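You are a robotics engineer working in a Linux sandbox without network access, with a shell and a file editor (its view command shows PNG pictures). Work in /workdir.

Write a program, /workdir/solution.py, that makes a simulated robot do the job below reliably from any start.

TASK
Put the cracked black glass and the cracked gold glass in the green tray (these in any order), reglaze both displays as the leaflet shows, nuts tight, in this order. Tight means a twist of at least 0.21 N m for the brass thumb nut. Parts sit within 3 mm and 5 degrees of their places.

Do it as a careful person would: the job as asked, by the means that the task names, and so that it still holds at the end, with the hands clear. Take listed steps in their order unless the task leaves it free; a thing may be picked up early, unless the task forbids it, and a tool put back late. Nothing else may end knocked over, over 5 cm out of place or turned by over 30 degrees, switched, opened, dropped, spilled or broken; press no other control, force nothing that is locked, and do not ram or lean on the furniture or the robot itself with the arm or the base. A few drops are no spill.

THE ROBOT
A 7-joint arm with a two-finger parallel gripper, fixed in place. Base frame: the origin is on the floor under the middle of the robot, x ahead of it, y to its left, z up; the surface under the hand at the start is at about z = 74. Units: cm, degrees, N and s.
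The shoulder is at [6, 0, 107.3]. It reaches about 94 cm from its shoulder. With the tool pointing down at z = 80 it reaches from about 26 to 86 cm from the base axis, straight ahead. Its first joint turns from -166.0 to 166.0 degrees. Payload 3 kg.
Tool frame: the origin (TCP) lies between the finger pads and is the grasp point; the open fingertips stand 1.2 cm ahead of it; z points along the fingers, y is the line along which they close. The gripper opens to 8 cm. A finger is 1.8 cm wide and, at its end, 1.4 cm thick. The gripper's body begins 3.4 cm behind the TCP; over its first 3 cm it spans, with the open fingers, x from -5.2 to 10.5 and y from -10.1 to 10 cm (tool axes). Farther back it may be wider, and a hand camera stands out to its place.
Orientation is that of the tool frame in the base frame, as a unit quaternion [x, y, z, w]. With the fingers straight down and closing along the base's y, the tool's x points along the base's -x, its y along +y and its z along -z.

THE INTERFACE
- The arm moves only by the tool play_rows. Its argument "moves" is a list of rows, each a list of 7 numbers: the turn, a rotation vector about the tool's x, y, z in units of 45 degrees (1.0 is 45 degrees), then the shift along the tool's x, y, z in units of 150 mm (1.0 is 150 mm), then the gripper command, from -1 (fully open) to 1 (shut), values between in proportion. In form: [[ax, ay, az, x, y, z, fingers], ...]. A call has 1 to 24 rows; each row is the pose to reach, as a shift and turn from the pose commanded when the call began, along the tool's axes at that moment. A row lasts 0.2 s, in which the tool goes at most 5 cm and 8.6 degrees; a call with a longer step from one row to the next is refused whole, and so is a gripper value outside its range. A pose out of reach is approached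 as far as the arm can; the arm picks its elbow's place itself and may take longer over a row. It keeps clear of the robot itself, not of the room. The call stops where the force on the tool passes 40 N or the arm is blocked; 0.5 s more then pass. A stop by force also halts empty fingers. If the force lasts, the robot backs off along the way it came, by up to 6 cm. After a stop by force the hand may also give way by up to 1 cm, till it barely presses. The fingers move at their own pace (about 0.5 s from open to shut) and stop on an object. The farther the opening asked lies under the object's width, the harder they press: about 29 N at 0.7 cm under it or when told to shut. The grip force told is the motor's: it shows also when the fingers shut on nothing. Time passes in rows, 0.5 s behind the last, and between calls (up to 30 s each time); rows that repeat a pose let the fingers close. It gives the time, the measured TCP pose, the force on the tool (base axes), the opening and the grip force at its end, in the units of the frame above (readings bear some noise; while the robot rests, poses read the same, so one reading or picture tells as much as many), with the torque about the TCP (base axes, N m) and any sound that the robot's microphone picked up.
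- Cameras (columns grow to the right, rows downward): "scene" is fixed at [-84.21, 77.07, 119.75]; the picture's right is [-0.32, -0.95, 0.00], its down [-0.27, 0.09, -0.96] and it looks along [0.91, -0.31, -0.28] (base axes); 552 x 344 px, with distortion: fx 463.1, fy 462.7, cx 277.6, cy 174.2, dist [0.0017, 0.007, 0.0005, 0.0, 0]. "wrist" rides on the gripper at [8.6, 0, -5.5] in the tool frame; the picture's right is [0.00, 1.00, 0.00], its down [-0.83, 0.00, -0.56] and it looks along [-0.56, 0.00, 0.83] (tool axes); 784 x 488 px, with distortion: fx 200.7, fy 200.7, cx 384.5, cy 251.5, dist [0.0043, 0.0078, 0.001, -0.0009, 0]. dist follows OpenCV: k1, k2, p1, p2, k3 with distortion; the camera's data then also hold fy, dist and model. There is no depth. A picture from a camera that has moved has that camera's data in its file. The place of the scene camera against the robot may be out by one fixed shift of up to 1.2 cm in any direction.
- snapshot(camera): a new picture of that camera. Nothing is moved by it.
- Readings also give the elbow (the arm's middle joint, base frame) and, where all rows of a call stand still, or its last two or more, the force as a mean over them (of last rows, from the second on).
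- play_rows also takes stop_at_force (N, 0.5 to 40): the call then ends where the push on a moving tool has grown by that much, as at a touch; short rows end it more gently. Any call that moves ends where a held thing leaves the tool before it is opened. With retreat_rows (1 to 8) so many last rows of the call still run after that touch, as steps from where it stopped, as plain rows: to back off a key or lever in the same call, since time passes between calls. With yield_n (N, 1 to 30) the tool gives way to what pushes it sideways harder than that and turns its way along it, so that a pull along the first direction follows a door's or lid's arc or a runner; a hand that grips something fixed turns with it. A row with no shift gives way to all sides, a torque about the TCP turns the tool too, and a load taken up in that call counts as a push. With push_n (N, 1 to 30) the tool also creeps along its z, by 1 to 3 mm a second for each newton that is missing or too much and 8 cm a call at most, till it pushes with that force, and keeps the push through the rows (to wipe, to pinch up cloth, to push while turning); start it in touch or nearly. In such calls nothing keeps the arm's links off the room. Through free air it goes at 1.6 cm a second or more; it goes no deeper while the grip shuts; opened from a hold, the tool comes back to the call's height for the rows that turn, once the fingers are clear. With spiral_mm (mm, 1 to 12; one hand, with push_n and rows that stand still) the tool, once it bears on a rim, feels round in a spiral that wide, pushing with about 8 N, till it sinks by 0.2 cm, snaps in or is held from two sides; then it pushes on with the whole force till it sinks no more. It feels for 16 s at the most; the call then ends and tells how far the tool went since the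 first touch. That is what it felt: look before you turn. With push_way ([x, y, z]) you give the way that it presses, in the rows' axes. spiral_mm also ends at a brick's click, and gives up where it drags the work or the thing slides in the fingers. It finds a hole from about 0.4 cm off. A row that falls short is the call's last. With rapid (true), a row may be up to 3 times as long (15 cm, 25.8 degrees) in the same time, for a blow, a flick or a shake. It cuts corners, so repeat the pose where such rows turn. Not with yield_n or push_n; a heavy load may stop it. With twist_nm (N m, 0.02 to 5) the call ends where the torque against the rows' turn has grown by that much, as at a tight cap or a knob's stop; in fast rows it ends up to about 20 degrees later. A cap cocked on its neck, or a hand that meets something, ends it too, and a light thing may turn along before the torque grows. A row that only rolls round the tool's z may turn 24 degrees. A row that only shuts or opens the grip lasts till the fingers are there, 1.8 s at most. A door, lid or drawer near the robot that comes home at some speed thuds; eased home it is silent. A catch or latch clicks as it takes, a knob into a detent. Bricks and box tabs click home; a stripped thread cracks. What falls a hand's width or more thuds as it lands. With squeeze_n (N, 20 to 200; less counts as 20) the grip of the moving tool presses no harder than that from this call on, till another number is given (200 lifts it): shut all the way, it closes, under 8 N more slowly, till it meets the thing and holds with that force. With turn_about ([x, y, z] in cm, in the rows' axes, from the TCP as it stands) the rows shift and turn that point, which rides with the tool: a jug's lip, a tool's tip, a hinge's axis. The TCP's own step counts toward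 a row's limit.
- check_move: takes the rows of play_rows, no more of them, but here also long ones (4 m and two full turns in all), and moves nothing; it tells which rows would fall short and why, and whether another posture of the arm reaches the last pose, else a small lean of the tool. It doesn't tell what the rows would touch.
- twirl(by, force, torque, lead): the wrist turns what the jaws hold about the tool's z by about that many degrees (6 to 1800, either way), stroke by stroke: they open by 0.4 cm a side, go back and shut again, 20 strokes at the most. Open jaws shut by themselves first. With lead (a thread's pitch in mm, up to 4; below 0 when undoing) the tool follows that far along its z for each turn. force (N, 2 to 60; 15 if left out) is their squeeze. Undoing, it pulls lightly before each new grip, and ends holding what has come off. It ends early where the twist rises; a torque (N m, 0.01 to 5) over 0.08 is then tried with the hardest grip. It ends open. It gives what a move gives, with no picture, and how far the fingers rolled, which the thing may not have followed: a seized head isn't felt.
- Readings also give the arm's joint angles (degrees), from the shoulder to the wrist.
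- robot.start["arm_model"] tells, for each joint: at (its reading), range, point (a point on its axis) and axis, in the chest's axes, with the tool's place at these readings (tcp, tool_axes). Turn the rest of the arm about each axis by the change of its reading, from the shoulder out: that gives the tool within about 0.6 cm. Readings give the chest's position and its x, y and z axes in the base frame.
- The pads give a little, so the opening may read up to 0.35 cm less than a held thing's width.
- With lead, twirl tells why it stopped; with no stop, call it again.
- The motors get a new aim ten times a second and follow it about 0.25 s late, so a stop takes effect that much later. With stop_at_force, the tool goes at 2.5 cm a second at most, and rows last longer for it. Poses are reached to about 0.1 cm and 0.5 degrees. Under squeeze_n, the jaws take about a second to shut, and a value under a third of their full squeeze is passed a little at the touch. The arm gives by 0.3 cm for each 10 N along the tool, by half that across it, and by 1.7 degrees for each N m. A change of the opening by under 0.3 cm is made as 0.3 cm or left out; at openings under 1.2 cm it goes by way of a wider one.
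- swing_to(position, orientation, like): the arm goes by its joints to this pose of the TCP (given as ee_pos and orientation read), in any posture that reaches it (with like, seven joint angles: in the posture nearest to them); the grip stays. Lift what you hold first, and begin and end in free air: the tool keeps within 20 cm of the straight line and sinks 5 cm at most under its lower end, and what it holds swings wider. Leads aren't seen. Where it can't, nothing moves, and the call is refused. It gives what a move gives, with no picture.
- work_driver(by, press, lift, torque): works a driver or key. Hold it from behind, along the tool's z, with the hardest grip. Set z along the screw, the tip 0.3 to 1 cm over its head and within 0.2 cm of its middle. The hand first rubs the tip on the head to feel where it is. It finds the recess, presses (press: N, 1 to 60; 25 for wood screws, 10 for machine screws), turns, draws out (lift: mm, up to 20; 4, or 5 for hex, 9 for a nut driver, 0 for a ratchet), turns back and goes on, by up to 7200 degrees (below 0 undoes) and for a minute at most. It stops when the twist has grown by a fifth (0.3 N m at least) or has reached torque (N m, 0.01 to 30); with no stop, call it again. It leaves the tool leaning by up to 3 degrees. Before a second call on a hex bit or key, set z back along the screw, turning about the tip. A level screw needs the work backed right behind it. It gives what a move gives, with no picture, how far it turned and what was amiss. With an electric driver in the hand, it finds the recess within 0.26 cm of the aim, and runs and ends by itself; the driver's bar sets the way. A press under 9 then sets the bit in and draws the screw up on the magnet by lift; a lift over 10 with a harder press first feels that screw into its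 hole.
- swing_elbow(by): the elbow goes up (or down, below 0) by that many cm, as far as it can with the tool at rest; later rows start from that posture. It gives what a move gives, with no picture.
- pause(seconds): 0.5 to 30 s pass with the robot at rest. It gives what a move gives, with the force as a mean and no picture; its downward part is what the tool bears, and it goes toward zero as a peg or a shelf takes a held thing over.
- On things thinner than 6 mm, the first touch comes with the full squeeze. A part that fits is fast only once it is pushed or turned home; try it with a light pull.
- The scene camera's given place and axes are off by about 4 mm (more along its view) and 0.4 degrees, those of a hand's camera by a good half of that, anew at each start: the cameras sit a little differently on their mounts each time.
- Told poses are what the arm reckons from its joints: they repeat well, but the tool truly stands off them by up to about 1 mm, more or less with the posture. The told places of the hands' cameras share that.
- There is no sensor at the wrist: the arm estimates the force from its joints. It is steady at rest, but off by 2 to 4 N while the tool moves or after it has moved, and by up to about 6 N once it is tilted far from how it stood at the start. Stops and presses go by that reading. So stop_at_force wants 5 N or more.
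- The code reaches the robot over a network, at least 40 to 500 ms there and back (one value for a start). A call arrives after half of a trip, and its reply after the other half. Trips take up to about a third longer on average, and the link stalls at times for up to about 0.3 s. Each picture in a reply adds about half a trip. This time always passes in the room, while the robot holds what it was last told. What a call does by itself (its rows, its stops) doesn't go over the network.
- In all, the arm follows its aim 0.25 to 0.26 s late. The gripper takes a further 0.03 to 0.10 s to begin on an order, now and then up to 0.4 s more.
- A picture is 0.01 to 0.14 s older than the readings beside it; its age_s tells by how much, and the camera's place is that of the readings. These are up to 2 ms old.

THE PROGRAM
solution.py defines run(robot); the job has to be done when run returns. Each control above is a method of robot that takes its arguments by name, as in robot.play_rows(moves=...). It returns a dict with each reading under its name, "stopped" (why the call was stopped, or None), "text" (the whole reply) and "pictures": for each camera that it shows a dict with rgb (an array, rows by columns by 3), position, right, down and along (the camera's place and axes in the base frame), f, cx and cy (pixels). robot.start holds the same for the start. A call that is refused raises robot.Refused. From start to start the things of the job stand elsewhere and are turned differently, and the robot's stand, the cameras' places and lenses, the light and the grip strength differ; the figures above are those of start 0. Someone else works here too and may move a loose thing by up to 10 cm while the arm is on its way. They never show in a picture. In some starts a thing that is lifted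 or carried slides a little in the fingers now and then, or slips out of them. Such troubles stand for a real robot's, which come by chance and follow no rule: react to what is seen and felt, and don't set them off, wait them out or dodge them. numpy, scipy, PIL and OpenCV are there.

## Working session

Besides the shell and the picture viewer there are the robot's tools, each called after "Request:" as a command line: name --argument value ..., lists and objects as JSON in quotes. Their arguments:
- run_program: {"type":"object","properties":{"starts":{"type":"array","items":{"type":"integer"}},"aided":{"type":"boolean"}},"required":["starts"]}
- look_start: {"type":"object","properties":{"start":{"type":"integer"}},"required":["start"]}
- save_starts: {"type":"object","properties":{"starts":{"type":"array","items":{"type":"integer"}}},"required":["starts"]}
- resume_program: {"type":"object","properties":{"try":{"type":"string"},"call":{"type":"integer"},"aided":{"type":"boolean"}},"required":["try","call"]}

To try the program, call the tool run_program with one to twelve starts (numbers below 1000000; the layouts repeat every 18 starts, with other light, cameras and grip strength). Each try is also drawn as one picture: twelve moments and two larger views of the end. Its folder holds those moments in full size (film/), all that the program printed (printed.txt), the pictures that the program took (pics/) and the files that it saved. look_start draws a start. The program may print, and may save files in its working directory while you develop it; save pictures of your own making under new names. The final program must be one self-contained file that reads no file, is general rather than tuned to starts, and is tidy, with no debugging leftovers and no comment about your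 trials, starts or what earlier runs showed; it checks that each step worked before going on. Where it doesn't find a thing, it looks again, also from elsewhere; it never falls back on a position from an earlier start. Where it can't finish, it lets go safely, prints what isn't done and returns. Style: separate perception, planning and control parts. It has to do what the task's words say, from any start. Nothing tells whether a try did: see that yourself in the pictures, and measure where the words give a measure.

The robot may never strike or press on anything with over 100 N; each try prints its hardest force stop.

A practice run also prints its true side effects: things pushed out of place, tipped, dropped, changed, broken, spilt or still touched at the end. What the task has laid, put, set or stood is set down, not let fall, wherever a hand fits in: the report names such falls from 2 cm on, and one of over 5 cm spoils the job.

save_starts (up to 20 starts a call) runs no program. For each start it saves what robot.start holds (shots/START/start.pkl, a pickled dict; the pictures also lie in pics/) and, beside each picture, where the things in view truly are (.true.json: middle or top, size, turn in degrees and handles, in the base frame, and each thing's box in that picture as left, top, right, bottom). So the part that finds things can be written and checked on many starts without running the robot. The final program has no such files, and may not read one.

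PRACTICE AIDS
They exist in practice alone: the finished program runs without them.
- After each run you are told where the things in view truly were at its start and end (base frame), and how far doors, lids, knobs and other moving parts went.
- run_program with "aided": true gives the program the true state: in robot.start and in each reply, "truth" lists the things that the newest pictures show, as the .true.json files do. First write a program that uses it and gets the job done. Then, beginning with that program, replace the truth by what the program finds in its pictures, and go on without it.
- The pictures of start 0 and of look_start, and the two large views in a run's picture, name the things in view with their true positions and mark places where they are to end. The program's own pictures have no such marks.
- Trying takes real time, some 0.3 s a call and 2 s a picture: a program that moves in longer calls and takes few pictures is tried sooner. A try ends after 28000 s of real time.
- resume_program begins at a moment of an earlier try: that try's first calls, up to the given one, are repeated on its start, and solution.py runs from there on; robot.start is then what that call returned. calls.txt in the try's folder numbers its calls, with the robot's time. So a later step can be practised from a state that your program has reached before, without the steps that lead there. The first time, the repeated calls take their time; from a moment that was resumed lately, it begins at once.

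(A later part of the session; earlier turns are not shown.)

Request:
run_program --starts '[1102,1103,1104,1105,1106,1107,1108,1109,1110,1111,1112,1113]'

```text
start 1102: the program ran to its end; ended at 1382 s after 691 calls; force stops 0; side effects: none; picture: runs/101_start1102/film.png
truly, at the start (base frame, cm): cracked black glass middle [19.1, 62.4, 76.8], turned -46.0 degrees; scrap top [35.1, 70.7, 74.4], turned -45.0 degrees; cracked gold glass middle [25.5, 55.8, 76.8], turned -46.0 degrees; bare display middle [18.0, 61.3, 76.6], turned -46.0 degrees; new white glass middle [53.4, 29.3, 76.6], turned -32.0 degrees; orange press pad middle [8.9, 69.9, 76.7], turned -42.0 degrees; black guide bar middle [53.9, 59.6, 74.7], turned 142.0 degrees; bare display middle [24.4, 54.7, 76.6], turned -46.0 degrees; new white glass middle [61.2, 24.5, 76.6], turned -32.0 degrees; orange press pad middle [21.7, 78.9, 76.7], turned -67.0 degrees; black guide bar middle [32.4, 40.3, 74.7], turned 144.0 degrees; clear press plate middle [75.7, 35.2, 75.7], turned -52.0 degrees; brass thumb nut middle [48.4, 18.9, 74.7], turned 107.0 degrees; brass thumb nut middle [62.4, 7.8, 74.7], turned 105.0 degrees; new glass rest middle [57.3, 26.9, 75.2], turned -32.0 degrees; bonding mould middle [46.2, 47.8, 76.8], turned -45.0 degrees
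truly, at the end (base frame, cm): cracked black glass middle [34.0, 71.7, 74.7], turned -45.0 degrees; scrap top [35.1, 70.7, 74.4], turned -45.0 degrees; cracked gold glass middle [36.2, 69.6, 74.5], turned -45.0 degrees; new white glass middle [43.2, 50.8, 76.9], turned -45.0 degrees; orange press pad middle [43.2, 50.8, 77.2], turned -45.0 degrees; black guide bar middle [50.7, 52.3, 76.7], turned -45.0 degrees; new white glass middle [49.2, 44.8, 76.9], turned -45.0 degrees; orange press pad middle [49.1, 44.9, 77.2], turned 135.0 degrees; black guide bar middle [41.6, 43.3, 76.7], turned 135.0 degrees; clear press plate middle [46.2, 47.8, 79.2], turned -45.0 degrees; brass thumb nut middle [39.3, 54.7, 79.0], turned -133.0 degrees; brass thumb nut middle [53.1, 40.9, 79.0], turned 171.0 degrees; bonding mould middle [46.2, 47.8, 76.8], turned -45.0 degrees; new glass rest middle [57.3, 26.9, 75.2], turned -32.0 degrees; green tray middle [35.1, 70.7, 75.2], turned -45.0 degrees; leaflet middle [58.7, 79.2, 87.3], turned -35.0 degrees
Both displays are reglazed and the nuts are tight.

start 1103: the program ran to its end; ended at 1471 s after 749 calls; force stops 0; side effects: none; picture: runs/101_start1103/film.png
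truly, at the start (base frame, cm): cracked black glass middle [19.2, 53.1, 76.8], turned -51.0 degrees; scrap top [32.1, 63.7, 74.4], turned 51.0 degrees; cracked gold glass middle [25.0, 45.9, 76.8], turned -51.0 degrees; bare display middle [18.0, 52.1, 76.6], turned -51.0 degrees; new white glass middle [56.0, 21.9, 76.6], turned -60.0 degrees; orange press pad middle [11.8, 63.0, 76.7], turned -51.0 degrees; black guide bar middle [65.1, 44.0, 74.7], turned 152.0 degrees; bare display middle [23.8, 44.9, 76.6], turned -51.0 degrees; new white glass middle [60.6, 13.9, 76.6], turned -60.0 degrees; orange press pad middle [20.7, 74.2, 76.7], turned -53.0 degrees; black guide bar middle [39.2, 25.7, 74.7], turned 143.0 degrees; clear press plate middle [79.5, 27.9, 75.7], turned -128.0 degrees; brass thumb nut middle [68.5, 5.9, 74.7], turned -173.0 degrees; brass thumb nut middle [51.8, 8.2, 74.7], turned -101.0 degrees; bonding mould middle [46.2, 40.7, 76.8], turned -45.0 degrees; new glass rest middle [58.3, 17.9, 75.2], turned -60.0 degrees
truly, at the end (base frame, cm): cracked black glass middle [31.1, 62.5, 74.7], turned 51.0 degrees; scrap top [32.1, 63.7, 74.4], turned 51.0 degrees; cracked gold glass middle [33.1, 64.8, 74.5], turned 51.0 degrees; new white glass middle [43.3, 43.8, 76.9], turned -45.0 degrees; orange press pad middle [49.1, 37.8, 77.2], turned -45.0 degrees; black guide bar middle [50.7, 45.3, 76.7], turned -45.0 degrees; new white glass middle [49.2, 37.8, 76.9], turned -45.0 degrees; orange press pad middle [43.2, 43.7, 77.2], turned -45.0 degrees; black guide bar middle [41.6, 36.3, 76.7], turned 135.0 degrees; clear press plate middle [46.1, 40.8, 79.2], turned -45.0 degrees; brass thumb nut middle [53.1, 33.8, 79.0], turned -106.0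 degrees; brass thumb nut middle [39.2, 47.7, 79.0], turned 32.0 degrees; bonding mould middle [46.1, 40.7, 76.8], turned -45.0 degrees; new glass rest middle [58.3, 17.9, 75.2], turned -60.0 degrees; leaflet middle [70.6, 66.0, 87.3], turned -48.0 degrees; display rest middle [20.9, 48.5, 75.2], turned -51.0 degrees
The bare display has slipped from the fingers.
Both displays are reglazed and the nuts are tight.

start 1104: the program ran to its end; ended at 1467 s after 777 calls; force stops 0; side effects: none; picture: runs/101_start1104/film.png
truly, at the start (base frame, cm): cracked black glass middle [11.0, 55.9, 76.8], turned -50.0 degrees; scrap top [26.5, 68.5, 74.4], turned -127.0 degrees; cracked gold glass middle [16.9, 48.9, 76.8], turned -50.0 degrees; bare display middle [9.8, 54.8, 76.6], turned -50.0 degrees; new white glass middle [44.2, 21.3, 76.6], turned -49.0 degrees; orange press pad middle [3.0, 65.0, 76.7], turned -17.0 degrees; black guide bar middle [50.0, 52.4, 74.7], turned 154.0 degrees; bare display middle [15.7, 47.8, 76.6], turned -50.0 degrees; new white glass middle [50.3, 14.4, 76.6], turned -49.0 degrees; orange press pad middle [16.8, 83.3, 76.7], turned -32.0 degrees; black guide bar middle [23.6, 33.7, 74.7], turned 138.0 degrees; clear press plate middle [59.4, 31.7, 75.7], turned -45.0 degrees; brass thumb nut middle [56.3, 11.1, 74.7], turned -49.0 degrees; brass thumb nut middle [73.4, 49.0, 74.7], turned 163.0 degrees; display rest middle [12.7, 51.3, 75.2], turned -50.0 degrees; bonding mould middle [35.6, 44.3, 76.8], turned -45.0 degrees
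truly, at the end (base frame, cm): cracked black glass middle [25.6, 67.4, 74.7], turned 53.0 degrees; scrap top [26.5, 68.5, 74.4], turned -127.0 degrees; cracked gold glass middle [27.5, 69.8, 74.5], turned 53.0 degrees; new white glass middle [32.6, 47.2, 76.9], turned -45.0 degrees; orange press pad middle [38.5, 41.3, 77.2], turned -45.0 degrees; black guide bar middle [40.1, 48.8, 76.7], turned -45.0 degrees; new white glass middle [38.6, 41.2, 76.9], turned -44.0 degrees; orange press pad middle [32.6, 47.1, 77.2], turned 135.0 degrees; black guide bar middle [31.1, 39.7, 76.7], turned 135.0 degrees; clear press plate middle [35.6, 44.2, 79.2], turned -45.0 degrees; brass thumb nut middle [42.5, 37.3, 79.0], turned 17.0 degrees; brass thumb nut middle [28.6, 51.1, 79.0], turned 110.0 degrees; bonding mould middle [35.6, 44.2, 76.8], turned -45.0 degrees; new glass rest middle [47.2, 17.9, 75.2], turned -49.0 degrees; display rest middle [12.7, 51.4, 75.2], turned -50.0 degrees; leaflet middle [55.9, 72.4, 87.3], turned -42.0 degrees
Both displays are reglazed and the nuts are tight.

start 1105: the program ran to its end; ended at 1320 s after 699 calls; force stops 0; side effects: none; picture: runs/101_start1105/film.png
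truly, at the start (base frame, cm): cracked black glass middle [14.7, 49.5, 76.8], turned -44.0 degrees; scrap top [33.2, 60.0, 74.4], turned -35.0 degrees; cracked gold glass middle [21.4, 43.1, 76.8], turned -44.0 degrees; bare display middle [13.6, 48.3, 76.6], turned -44.0 degrees; new white glass middle [42.9, 12.5, 76.6], turned -37.0 degrees; orange press pad middle [2.8, 55.3, 76.7], turned -71.0 degrees; black guide bar middle [49.7, 48.9, 74.7], turned -55.0 degrees; bare display middle [20.3, 42.0, 76.6], turned -44.0 degrees; new white glass middle [50.3, 7.0, 76.6], turned -37.0 degrees; orange press pad middle [19.5, 72.5, 76.7], turned -47.0 degrees; black guide bar middle [24.6, 27.5, 74.7], turned -27.0 degrees; clear press plate middle [65.5, 22.8, 75.7], turned -125.0 degrees; brass thumb nut middle [54.4, -1.8, 74.7], turned 34.0 degrees; brass thumb nut middle [62.0, 3.4, 74.7], turned -77.0 degrees; display rest middle [17.0, 45.2, 75.2], turned -44.0 degrees; press pad rest middle [2.8, 55.3, 75.2], turned -71.0 degrees
truly, at the end (base frame, cm): cracked black glass middle [31.9, 60.8, 74.7], turned -36.0 degrees; scrap top [33.2, 60.0, 74.4], turned -35.0 degrees; cracked gold glass middle [34.6, 58.9, 74.5], turned -36.0 degrees; bare display middle [36.2, 36.6, 76.7], turned -45.0 degrees; new white glass middle [36.1, 36.7, 76.9], turned -44.0 degrees; orange press pad middle [42.1, 30.7, 77.2], turned -45.0 degrees; black guide bar middle [43.7, 38.3, 76.7], turned -45.0 degrees; new white glass middle [42.1, 30.8, 76.9], turned -44.0 degrees; orange press pad middle [36.2, 36.6, 77.2], turned -45.0 degrees; black guide bar middle [34.6, 29.1, 76.7], turned 135.0 degrees; clear press plate middle [39.1, 33.7, 79.2], turned -45.0 degrees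; brass thumb nut middle [46.0, 26.7, 79.0], turned 84.0 degrees; brass thumb nut middle [32.2, 40.6, 79.0], turned 22.0 degrees; bonding mould middle [39.1, 33.7, 76.8], turned -45.0 degrees; new glass rest middle [46.6, 9.8, 75.2], turned -37.0 degrees; leaflet middle [63.9, 58.7, 87.3], turned -47.0 degrees
Both displays are reglazed and the nuts are tight.

start 1106: the program ran to its end; ended at 1492 s after 748 calls; force stops 0; side effects: none; picture: runs/101_start1106/film.png
truly, at the start (base frame, cm): cracked black glass middle [12.9, 54.8, 76.8], turned -39.0 degrees; scrap top [28.1, 63.6, 74.4], turned -45.0 degrees; cracked gold glass middle [20.0, 49.0, 76.8], turned -39.0 degrees; bare display middle [11.9, 53.6, 76.6], turned -39.0 degrees; new white glass middle [47.6, 22.8, 76.6], turned -49.0 degrees; orange press pad middle [2.0, 61.7, 76.7], turned -60.0 degrees; black guide bar middle [47.6, 56.6, 74.7], turned 176.0 degrees; bare display middle [19.0, 47.7, 76.6], turned -39.0 degrees; new white glass middle [53.6, 15.8, 76.6], turned -49.0 degrees; orange press pad middle [21.7, 77.9, 76.7], turned -54.0 degrees; black guide bar middle [25.3, 31.7, 74.7], turned -36.0 degrees; clear press plate middle [69.9, 32.2, 75.7], turned -55.0 degrees; brass thumb nut middle [60.6, 12.0, 74.7], turned -22.0 degrees; brass thumb nut middle [38.8, 17.2, 74.7], turned -44.0 degrees; bonding mould middle [39.2, 40.7, 76.8], turned -45.0 degrees; display rest middle [15.5, 50.6, 75.2], turned -39.0 degrees
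truly, at the end (base frame, cm): cracked black glass middle [26.9, 64.6, 74.7], turned -45.0 degrees; scrap top [28.1, 63.6, 74.4], turned -45.0 degrees; cracked gold glass middle [29.0, 62.5, 74.5], turned -45.0 degrees; new white glass middle [36.2, 43.7, 76.9], turned -45.0 degrees; orange press pad middle [36.1, 43.7, 77.2], turned -45.0 degrees; black guide bar middle [43.7, 45.3, 76.7], turned -45.0 degrees; new white glass middle [42.2, 37.6, 76.9], turned -45.0 degrees; orange press pad middle [42.0, 37.8, 77.2], turned 135.0 degrees; black guide bar middle [34.7, 36.2, 76.7], turned 135.0 degrees; clear press plate middle [39.1, 40.7, 79.2], turned -45.0 degrees; brass thumb nut middle [46.1, 33.8, 79.0], turned 66.0 degrees; brass thumb nut middle [32.2, 47.6, 79.0], turned -54.0 degrees; bonding mould middle [39.1, 40.7, 76.8], turned -45.0 degrees; green tray middle [28.1, 63.6, 75.2], turned -45.0 degrees; display rest middle [15.5, 50.6, 75.2], turned -39.0 degrees; press pad rest middle [21.6, 77.9, 75.2], turned -54.0 degrees
Both displays are reglazed and the nuts are tight.

start 1107: the program ran to its end; ended at 1270 s after 625 calls; force stops 0; side effects: none; picture: runs/101_start1107/film.png
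truly, at the start (base frame, cm): cracked black glass middle [40.0, 39.3, 76.8], turned -76.0 degrees; scrap top [64.1, 35.3, 74.4], turned -113.0 degrees; cracked gold glass middle [42.1, 30.3, 76.8], turned -76.0 degrees; bare display middle [38.4, 38.9, 76.6], turned -76.0 degrees; new white glass middle [42.2, -9.6, 76.6], turned -88.0 degrees; orange press pad middle [43.7, 50.8, 76.7], turned -105.0 degrees; black guide bar middle [67.2, 11.9, 74.7], turned -116.0 degrees; bare display middle [40.6, 29.9, 76.6], turned -76.0 degrees; new white glass middle [42.5, -18.8, 76.6], turned -88.0 degrees; orange press pad middle [61.7, 53.7, 76.7], turned -79.0 degrees; black guide bar middle [34.3, 12.1, 74.7], turned -88.0 degrees; clear press plate middle [59.2, -18.1, 75.7], turned 96.0 degrees; brass thumb nut middle [41.2, -27.7, 74.7], turned 131.0 degrees; brass thumb nut middle [32.2, -14.3, 74.7], turned 80.0 degrees; display rest middle [39.5, 34.4, 75.2], turned -76.0 degrees; press pad rest middle [43.7, 50.8, 75.2], turned -105.0 degrees
truly, at the end (base frame, cm): cracked black glass middle [63.5, 34.0, 74.7], turned -113.0 degrees; scrap top [64.1, 35.3, 74.4], turned -113.0 degrees; cracked gold glass middle [64.7, 36.7, 74.5], turned -113.0 degrees; new white glass middle [51.5, 15.3, 76.9], turned -90.0 degrees; orange press pad middle [51.5, 6.9, 77.2], turned -90.0 degrees; black guide bar middle [57.9, 11.1, 76.7], turned -90.0 degrees; new white glass middle [51.5, 6.9, 76.9], turned -90.0 degrees; orange press pad middle [51.5, 15.4, 77.2], turned 90.0 degrees; black guide bar middle [45.1, 11.1, 76.7], turned 90.0 degrees; clear press plate middle [51.5, 11.1, 79.2], turned 90.0 degrees; brass thumb nut middle [51.5, 1.3, 79.0], turned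 -147.0 degrees; brass thumb nut middle [51.5, 20.9, 79.0], turned -153.0 degrees; bonding mould middle [51.5, 11.1, 76.8], turned -90.0 degrees; new glass rest middle [42.4, -14.2, 75.2], turned -88.0 degrees; leaflet middle [86.2, 10.2, 87.3], turned -93.0 degrees; display rest middle [39.5, 34.4, 75.2], turned -76.0 degrees
Both displays are reglazed and the nuts are tight.

start 1108: the program ran to its end; ended at 1568 s after 721 calls; force stops 0; side effects: none; picture: runs/101_start1108/film.png
truly, at the start (base frame, cm): cracked black glass middle [61.2, -1.6, 76.8], turned -138.0 degrees; scrap top [70.6, -21.0, 74.4], turned -135.0 degrees; cracked gold glass middle [54.4, -7.8, 76.8], turned -138.0 degrees; bare display middle [60.1, -0.4, 76.6], turned -138.0 degrees; new white glass middle [27.8, -38.1, 76.6], turned -129.0 degrees; orange press pad middle [70.1, 4.7, 76.7], turned -126.0 degrees; black guide bar middle [59.6, -46.6, 74.7], turned 30.0 degrees; bare display middle [53.3, -6.6, 76.6], turned -138.0 degrees; new white glass middle [22.0, -45.2, 76.6], turned -129.0 degrees; orange press pad middle [83.6, -10.9, 76.7], turned -112.0 degrees; black guide bar middle [40.5, -17.3, 74.7], turned 38.0 degrees; clear press plate middle [38.1, -59.5, 75.7], turned -114.0 degrees; brass thumb nut middle [14.5, -47.5, 74.7], turned 155.0 degrees; brass thumb nut middle [18.5, -56.3, 74.7], turned -53.0 degrees; new glass rest middle [24.9, -41.6, 75.2], turned -129.0 degrees; bonding mould middle [47.8, -32.1, 76.8], turned -135.0 degrees
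truly, at the end (base frame, cm): cracked black glass middle [71.6, -19.9, 74.7], turned -135.0 degrees; scrap top [70.6, -21.0, 74.4], turned -135.0 degrees; cracked gold glass middle [69.5, -22.0, 74.5], turned -135.0 degrees; new white glass middle [50.8, -29.0, 76.9], turned -135.0 degrees; orange press pad middle [50.7, -29.2, 77.2], turned -135.0 degrees; black guide bar middle [52.4, -36.6, 76.7], turned -135.0 degrees; new white glass middle [44.8, -35.0, 76.9], turned -135.0 degrees; orange press pad middle [44.8, -35.0, 77.2], turned -135.0 degrees; black guide bar middle [43.3, -27.6, 76.7], turned 45.0 degrees; clear press plate middle [47.8, -32.1, 79.2], turned -135.0 degrees; brass thumb nut middle [54.7, -25.1, 79.0], turned -95.0 degrees; brass thumb nut middle [40.8, -39.0, 79.0], turned 8.0 degrees; bonding mould middle [47.8, -32.1, 76.8], turned -135.0 degrees; new glass rest middle [24.9, -41.6, 75.2], turned -129.0 degrees; leaflet middle [72.8, -57.1, 87.3], turned -135.0 degrees; green tray middle [70.6, -21.0, 75.2], turned -135.0 degrees
Both displays are reglazed and the nuts are tight.

start 1109: the program ran to its end; ended at 1161 s after 616 calls; force stops 0; side effects: none; picture: runs/101_start1109/film.png
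truly, at the start (base frame, cm): cracked black glass middle [27.0, 65.1, 76.8], turned -41.0 degrees; scrap top [42.2, 74.5, 74.4], turned -47.0 degrees; cracked gold glass middle [33.9, 59.2, 76.8], turned -41.0 degrees; bare display middle [25.9, 63.9, 76.6], turned -41.0 degrees; new white glass middle [52.1, 27.7, 76.6], turned -46.0 degrees; orange press pad middle [9.2, 66.7, 76.7], turned -79.0 degrees; black guide bar middle [57.4, 61.0, 74.7], turned -54.0 degrees; bare display middle [32.9, 57.9, 76.6], turned -41.0 degrees; new white glass middle [58.5, 21.2, 76.6], turned -46.0 degrees; orange press pad middle [24.9, 79.1, 76.7], turned -56.0 degrees; black guide bar middle [37.0, 34.5, 74.7], turned 137.0 degrees; clear press plate middle [75.4, 33.4, 75.7], turned -96.0 degrees; brass thumb nut middle [59.4, 11.2, 74.7], turned -82.0 degrees; brass thumb nut middle [66.2, 19.1, 74.7], turned 50.0 degrees; press pad rest middle [9.2, 66.7, 75.2], turned -79.0 degrees; display rest middle [29.4, 60.9, 75.2], turned -41.0 degrees
truly, at the end (base frame, cm): cracked black glass middle [43.2, 73.4, 74.7], turned 133.0 degrees; scrap top [42.2, 74.5, 74.4], turned -47.0 degrees; cracked gold glass middle [41.3, 75.5, 74.5], turned 133.0 degrees; new white glass middle [43.3, 50.7, 76.9], turned -45.0 degrees; orange press pad middle [43.2, 50.8, 77.2], turned -45.0 degrees; black guide bar middle [50.8, 52.3, 76.7], turned -45.0 degrees; new white glass middle [49.2, 44.8, 76.9], turned -45.0 degrees; orange press pad middle [49.2, 44.8, 77.2], turned 135.0 degrees; black guide bar middle [41.7, 43.2, 76.7], turned 135.0 degrees; clear press plate middle [46.2, 47.8, 79.2], turned -45.0 degrees; brass thumb nut middle [53.1, 40.8, 79.0], turned 13.0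 degrees; brass thumb nut middle [39.2, 54.7, 79.0], turned 145.0 degrees; bonding mould middle [46.2, 47.8, 76.8], turned -45.0 degrees; new glass rest middle [55.3, 24.4, 75.2], turned -46.0 degrees; display rest middle [29.4, 60.9, 75.2], turned -41.0 degrees; leaflet middle [70.4, 73.7, 87.3], turned -46.0 degrees
Both displays are reglazed and the nuts are tight.

start 1110: the program ran to its end; ended at 1304 s after 689 calls; force stops 0; side effects: none; picture: runs/101_start1110/film.png
truly, at the start (base frame, cm): cracked black glass middle [15.4, 60.8, 76.8], turned -46.0 degrees; scrap top [31.1, 66.0, 74.4], turned -72.0 degrees; cracked gold glass middle [21.8, 54.2, 76.8], turned -46.0 degrees; bare display middle [14.2, 59.7, 76.6], turned -46.0 degrees; new white glass middle [55.6, 22.1, 76.6], turned -38.0 degrees; orange press pad middle [8.5, 68.9, 76.7], turned -59.0 degrees; black guide bar middle [55.2, 58.1, 74.7], turned -61.0 degrees; bare display middle [20.6, 53.1, 76.6], turned -46.0 degrees; new white glass middle [62.8, 16.4, 76.6], turned -38.0 degrees; orange press pad middle [21.2, 81.4, 76.7], turned -44.0 degrees; black guide bar middle [28.9, 37.3, 74.7], turned 139.0 degrees; clear press plate middle [70.5, 35.2, 75.7], turned -57.0 degrees; brass thumb nut middle [46.2, 23.5, 74.7], turned 52.0 degrees; brass thumb nut middle [36.4, 20.8, 74.7], turned -86.0 degrees; display rest middle [17.4, 56.4, 75.2], turned -46.0 degrees; press pad rest middle [8.5, 68.9, 75.2], turned -59.0 degrees
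truly, at the end (base frame, cm): cracked black glass middle [31.5, 64.6, 74.7], turned -72.0 degrees; scrap top [31.1, 66.0, 74.4], turned -72.0 degrees; cracked gold glass middle [30.7, 67.4, 74.5], turned -73.0 degrees; new white glass middle [39.8, 47.2, 76.9], turned -45.0 degrees; orange press pad middle [45.7, 41.3, 77.2], turned -45.0 degrees; black guide bar middle [47.2, 48.7, 76.7], turned -45.0 degrees; new white glass middle [45.7, 41.2, 76.9], turned -45.0 degrees; orange press pad middle [39.8, 47.1, 77.2], turned 135.0 degrees; black guide bar middle [38.2, 39.7, 76.7], turned 135.0 degrees; clear press plate middle [42.7, 44.3, 79.2], turned -45.0 degrees; brass thumb nut middle [35.8, 51.2, 79.0], turned 18.0 degrees; brass thumb nut middle [49.6, 37.3, 79.0], turned -125.0 degrees; bonding mould middle [42.7, 44.3, 76.8], turned -45.0 degrees; green tray middle [31.1, 66.0, 75.2], turned -72.0 degrees; display rest middle [17.4, 56.4, 75.2], turned -46.0 degrees; press pad rest middle [8.5, 68.9, 75.2], turned -59.0 degrees
Both displays are reglazed and the nuts are tight.

start 1111: the program ran to its end; ended at 1441 s after 732 calls; force stops 0; side effects: none; picture: runs/101_start1111/film.png
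truly, at the start (base frame, cm): cracked black glass middle [43.1, 34.0, 76.8], turned -87.0 degrees; scrap top [59.9, 27.3, 74.4], turned 88.0 degrees; cracked gold glass middle [43.7, 24.8, 76.8], turned -87.0 degrees; bare display middle [41.5, 33.9, 76.6], turned -87.0 degrees; new white glass middle [46.6, -17.6, 76.6], turned -86.0 degrees; orange press pad middle [38.4, 43.3, 76.7], turned -89.0 degrees; black guide bar middle [65.1, 3.2, 74.7], turned -101.0 degrees; bare display middle [42.1, 24.7, 76.6], turned -87.0 degrees; new white glass middle [47.2, -26.8, 76.6], turned -86.0 degrees; orange press pad middle [56.7, 47.1, 76.7], turned -98.0 degrees; black guide bar middle [33.7, 3.6, 74.7], turned 95.0 degrees; clear press plate middle [68.7, -24.9, 75.7], turned -179.0 degrees; brass thumb nut middle [44.4, -34.9, 74.7], turned 15.0 degrees; brass thumb nut middle [33.9, -20.5, 74.7], turned 90.0 degrees; display rest middle [41.8, 29.3, 75.2], turned -87.0 degrees; press pad rest middle [38.4, 43.3, 75.2], turned -89.0 degrees
truly, at the end (base frame, cm): cracked black glass middle [59.9, 25.8, 74.7], turned -92.0 degrees; scrap top [59.9, 27.3, 74.4], turned 88.0 degrees; cracked gold glass middle [60.0, 28.8, 74.5], turned -92.0 degrees; new white glass middle [51.5, 10.3, 76.9], turned -90.0 degrees; orange press pad middle [51.4, 2.0, 77.2], turned 90.0 degrees; black guide bar middle [57.9, 6.1, 76.7], turned -90.0 degrees; new white glass middle [51.5, 1.9, 76.9], turned -90.0 degrees; orange press pad middle [51.4, 10.3, 77.2], turned -90.0 degrees; black guide bar middle [45.0, 6.1, 76.7], turned 90.0 degrees; clear press plate middle [51.5, 6.1, 79.2], turned -90.0 degrees; brass thumb nut middle [51.5, -3.7, 79.0], turned 83.0 degrees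; brass thumb nut middle [51.4, 15.9, 79.0], turned -136.0 degrees; bonding mould middle [51.4, 6.1, 76.8], turned -90.0 degrees; new glass rest middle [46.9, -22.2, 75.2], turned -86.0 degrees; leaflet middle [81.8, 12.9, 87.3], turned -93.0 degrees; green tray middle [59.9, 27.3, 75.2], turned 88.0 degrees
Both displays are reglazed and the nuts are tight.

start 1112: the program ran to its end; ended at 1216 s after 631 calls; force stops 0; side effects: none; picture: runs/101_start1112/film.png
truly, at the start (base frame, cm): cracked black glass middle [18.1, 50.8, 76.8], turned -43.0 degrees; scrap top [31.6, 60.0, 74.4], turned -45.0 degrees; cracked gold glass middle [24.8, 44.6, 76.8], turned -43.0 degrees; bare display middle [17.0, 49.6, 76.6], turned -43.0 degrees; new white glass middle [56.5, 16.8, 76.6], turned -25.0 degrees; orange press pad middle [9.5, 61.0, 76.7], turned -18.0 degrees; black guide bar middle [51.0, 53.1, 74.7], turned -4.0 degrees; bare display middle [23.7, 43.4, 76.6], turned -43.0 degrees; new white glass middle [64.8, 12.9, 76.6], turned -25.0 degrees; orange press pad middle [21.0, 71.0, 76.7], turned -50.0 degrees; black guide bar middle [28.5, 28.9, 74.7], turned 130.0 degrees; clear press plate middle [71.1, 29.1, 75.7], turned -44.0 degrees; brass thumb nut middle [55.5, 3.4, 74.7], turned 28.0 degrees; brass thumb nut middle [37.8, 14.8, 74.7], turned -63.0 degrees; new glass rest middle [60.7, 14.9, 75.2], turned -25.0 degrees; bonding mould middle [42.7, 37.2, 76.8], turned -45.0 degrees
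truly, at the end (base frame, cm): cracked black glass middle [30.6, 61.1, 74.7], turned -45.0 degrees; scrap top [31.6, 60.0, 74.4], turned -45.0 degrees; cracked gold glass middle [32.6, 59.0, 74.5], turned -45.0 degrees; bare display middle [39.7, 40.2, 76.7], turned -45.0 degrees; new white glass middle [39.8, 40.2, 76.9], turned -45.0 degrees; orange press pad middle [39.7, 40.2, 77.2], turned -45.0 degrees; black guide bar middle [47.2, 41.8, 76.7], turned -45.0 degrees; new white glass middle [45.7, 34.2, 76.9], turned -44.0 degrees; orange press pad middle [45.8, 34.2, 77.2], turned -45.0 degrees; black guide bar middle [38.2, 32.7, 76.7], turned 135.0 degrees; clear press plate middle [42.7, 37.1, 79.2], turned -45.0 degrees; brass thumb nut middle [49.6, 30.3, 79.0], turned 102.0 degrees; brass thumb nut middle [35.8, 44.1, 79.0], turned -70.0 degrees; bonding mould middle [42.7, 37.2, 76.8], turned -45.0 degrees; new glass rest middle [60.7, 14.9, 75.2], turned -25.0 degrees; leaflet middle [67.7, 62.2, 87.3], turned -45.0 degrees
Both displays are reglazed and the nuts are tight.

start 1113: the program ran to its end; ended at 1433 s after 668 calls; force stops 0; side effects: none; picture: runs/101_start1113/film.png
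truly, at the start (base frame, cm): cracked black glass middle [21.6, 59.0, 76.8], turned -47.0 degrees; scrap top [37.6, 66.3, 74.4], turned -45.0 degrees; cracked gold glass middle [27.9, 52.3, 76.8], turned -47.0 degrees; bare display middle [20.4, 57.9, 76.6], turned -47.0 degrees; new white glass middle [53.7, 23.0, 76.6], turned -45.0 degrees; orange press pad middle [16.5, 67.9, 76.7], turned -51.0 degrees; black guide bar middle [62.9, 50.5, 74.7], turned -43.0 degrees; bare display middle [26.7, 51.2, 76.6], turned -47.0 degrees; new white glass middle [60.3, 16.5, 76.6], turned -45.0 degrees; orange press pad middle [31.0, 83.1, 76.7], turned -42.0 degrees; black guide bar middle [38.9, 33.3, 74.7], turned 120.0 degrees; clear press plate middle [77.3, 31.6, 75.7], turned -96.0 degrees; brass thumb nut middle [68.7, 14.7, 74.7], turned 112.0 degrees; brass thumb nut middle [66.9, 7.9, 74.7], turned -60.0 degrees; bonding mould middle [49.8, 44.3, 76.8], turned -45.0 degrees; display rest middle [23.6, 54.6, 75.2], turned -47.0 degrees
truly, at the end (base frame, cm): cracked black glass middle [36.5, 67.4, 74.7], turned -45.0 degrees; scrap top [37.6, 66.3, 74.4], turned -45.0 degrees; cracked gold glass middle [38.7, 65.3, 74.5], turned -45.0 degrees; new white glass middle [46.9, 47.3, 76.9], turned -45.0 degrees; orange press pad middle [52.8, 41.2, 77.2], turned -46.0 degrees; black guide bar middle [54.4, 48.8, 76.7], turned -45.0 degrees; new white glass middle [52.8, 41.3, 76.9], turned -46.0 degrees; orange press pad middle [46.8, 47.3, 77.2], turned 135.0 degrees; black guide bar middle [45.2, 39.7, 76.7], turned 135.0 degrees; clear press plate middle [49.8, 44.3, 79.2], turned -45.0 degrees; brass thumb nut middle [42.8, 51.2, 79.0], turned -157.0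 degrees; brass thumb nut middle [56.7, 37.3, 79.0], turned -1.0 degrees; bonding mould middle [49.8, 44.3, 76.8], turned -45.0 degrees; green tray middle [37.6, 66.3, 75.2], turned -45.0 degrees; display rest middle [23.6, 54.6, 75.2], turned -47.0 degrees; leaflet middle [67.1, 72.1, 87.3], turned -37.0 degrees
Both displays are reglazed and the nuts are tight.
```

```bash
cd /workdir; cmp solution.py runs/101_start1113/solution.py && cmp solution.py runs/100_start1000/solution.py && echo same; cat runs/10[01]_*/printed.txt | sort | uniq -c; grep -nE "open\(|pickle|truth|import " solution.py; grep -niE "#.*(trial|start [0-9]|run [0-9]|debug|todo)" solution.py
python3 - <<'E'
import numpy as np
R={
1102:((46.2,47.8,-45),[(43.2,50.8,-45),(49.2,44.8,-45),(43.2,50.8,-45),(49.1,44.9,135)],[(50.7,52.3,-45),(41.6,43.3,135)],(46.2,47.8,-45)),
1103:((46.1,40.7,-45),[(43.3,43.8,-45),(49.2,37.8,-45),(49.1,37.8,-45),(43.2,43.7,-45)],[(50.7,45.3,-45),(41.6,36.3,135)],(46.1,40.8,-45)),
1104:((35.6,44.2,-45),[(32.6,47.2,-45),(38.6,41.2,-44),(38.5,41.3,-45),(32.6,47.1,135)],[(40.1,48.8,-45),(31.1,39.7,135)],(35.6,44.2,-45)),
1105:((39.1,33.7,-45),[(36.2,36.6,-45),(36.1,36.7,-44),(42.1,30.8,-44),(42.1,30.7,-45),(36.2,36.6,-45)],[(43.7,38.3,-45),(34.6,29.1,135)],(39.1,33.7,-45)),
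1106:((39.1,40.7,-45),[(36.2,43.7,-45),(42.2,37.6,-45),(36.1,43.7,-45),(42.0,37.8,135)],[(43.7,45.3,-45),(34.7,36.2,135)],(39.1,40.7,-45)),
1107:((51.5,11.1,-90),[(51.5,15.3,-90),(51.5,6.9,-90),(51.5,6.9,-90),(51.5,15.4,90)],[(57.9,11.1,-90),(45.1,11.1,90)],(51.5,11.1,90)),
1108:((47.8,-32.1,-135),[(50.8,-29.0,-135),(44.8,-35.0,-135),(50.7,-29.2,-135),(44.8,-35.0,-135)],[(52.4,-36.6,-135),(43.3,-27.6,45)],(47.8,-32.1,-135)),
1109:((46.2,47.8,-45),[(43.3,50.7,-45),(49.2,44.8,-45),(43.2,50.8,-45),(49.2,44.8,135)],[(50.8,52.3,-45),(41.7,43.2,135)],(46.2,47.8,-45)),
1110:((42.7,44.3,-45),[(39.8,47.2,-45),(45.7,41.2,-45),(45.7,41.3,-45),(39.8,47.1,135)],[(47.2,48.7,-45),(38.2,39.7,135)],(42.7,44.3,-45)),
1111:((51.4,6.1,-90),[(51.5,10.3,-90),(51.5,1.9,-90),(51.4,2.0,90),(51.4,10.3,-90)],[(57.9,6.1,-90),(45.0,6.1,90)],(51.5,6.1,-90)),
1112:((42.7,37.2,-45),[(39.7,40.2,-45),(39.8,40.2,-45),(45.7,34.2,-44),(39.7,40.2,-45),(45.8,34.2,-45)],[(47.2,41.8,-45),(38.2,32.7,135)],(42.7,37.1,-45)),
1113:((49.8,44.3,-45),[(46.9,47.3,-45),(52.8,41.3,-46),(52.8,41.2,-46),(46.8,47.3,135)],[(54.4,48.8,-45),(45.2,39.7,135)],(49.8,44.3,-45))}
for s,(m,g,b,pl) in R.items():
    c,n=np.cos(np.radians(m[2])),np.sin(np.radians(m[2])); T=np.array([[c,n],[-n,c]])
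    def off(q,t): d=abs(T@(np.array(q[:2])-m[:2])); return np.hypot(*(d-t)),abs((q[2]-m[2]+90)%180-90)
    o=np.array([off(q,(4.2,0)) for q in g]+[off(q,(0,6.4)) for q in b]+[off(pl,(0,0))]); print(s,'worst mm %.1f, deg %.0f'%(10*o[:,0].max(),o[:,1].max()))
E
```

```text
same
     24 Both displays are reglazed and the nuts are tight.
      1 The bare display has slipped from the fingers.
      1 The black guide bar has slipped from the fingers.
7:from dataclasses import dataclass, field, replace
8:from functools import cached_property
9:from itertools import combinations, islice, product
11:import cv2
12:import numpy as np
13:from scipy.ndimage import gaussian_filter1d
14:from scipy.optimize import least_squares, linprog
15:from scipy.spatial.transform import Rotation
1102 worst mm 1.0, deg 0
1103 worst mm 2.1, deg 0
1104 worst mm 1.0, deg 1
1105 worst mm 1.1, deg 1
1106 worst mm 1.8, deg 0
1107 worst mm 1.0, deg 0
1108 worst mm 1.3, deg 0
1109 worst mm 1.0, deg 0
1110 worst mm 1.8, deg 0
1111 worst mm 1.0, deg 0
1112 worst mm 1.3, deg 1
1113 worst mm 1.3, deg 1
```

View /workdir/runs/101_start1103/film.png

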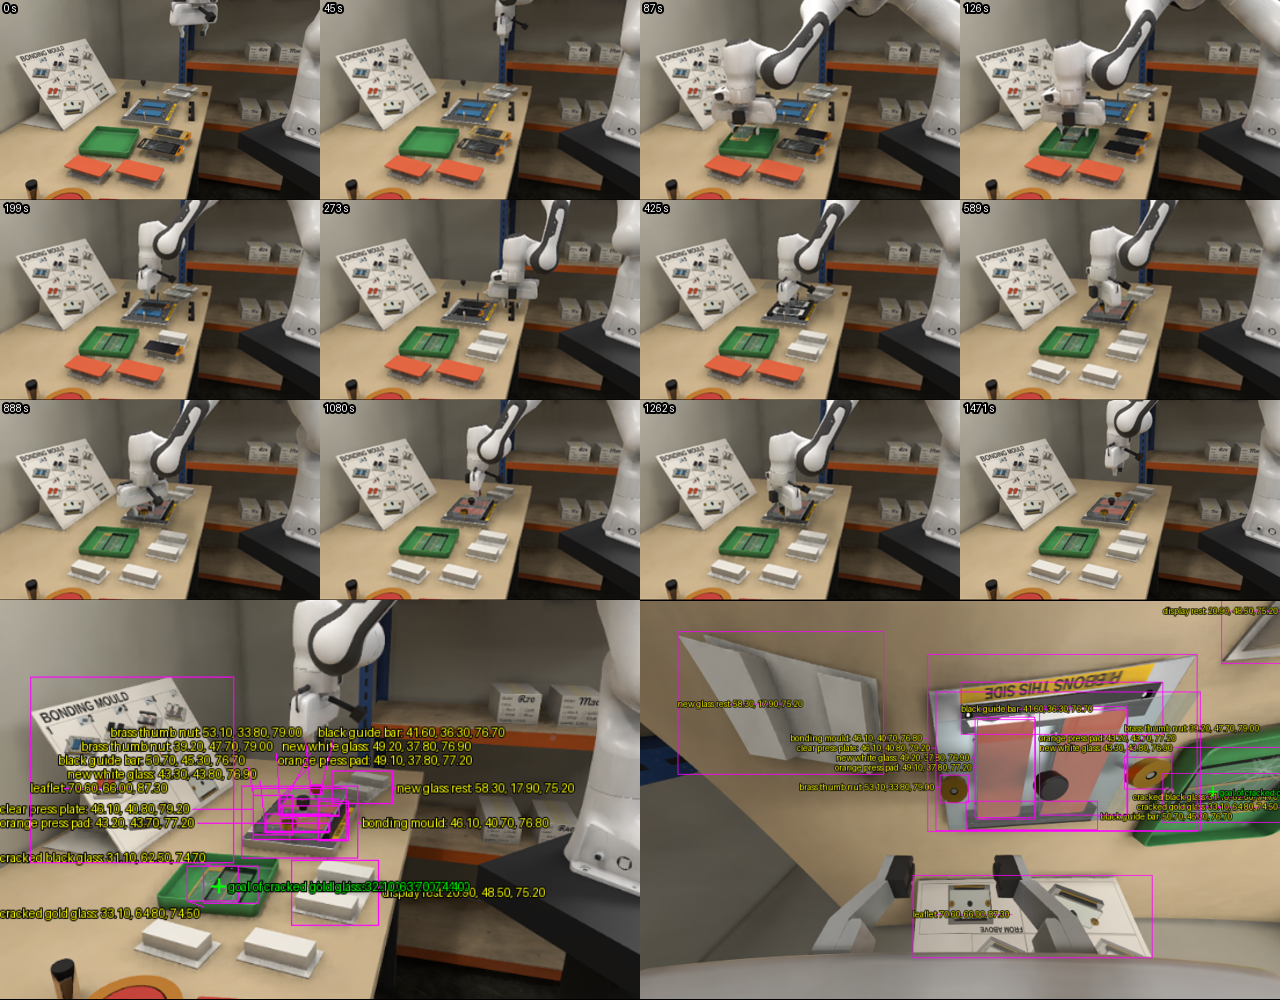

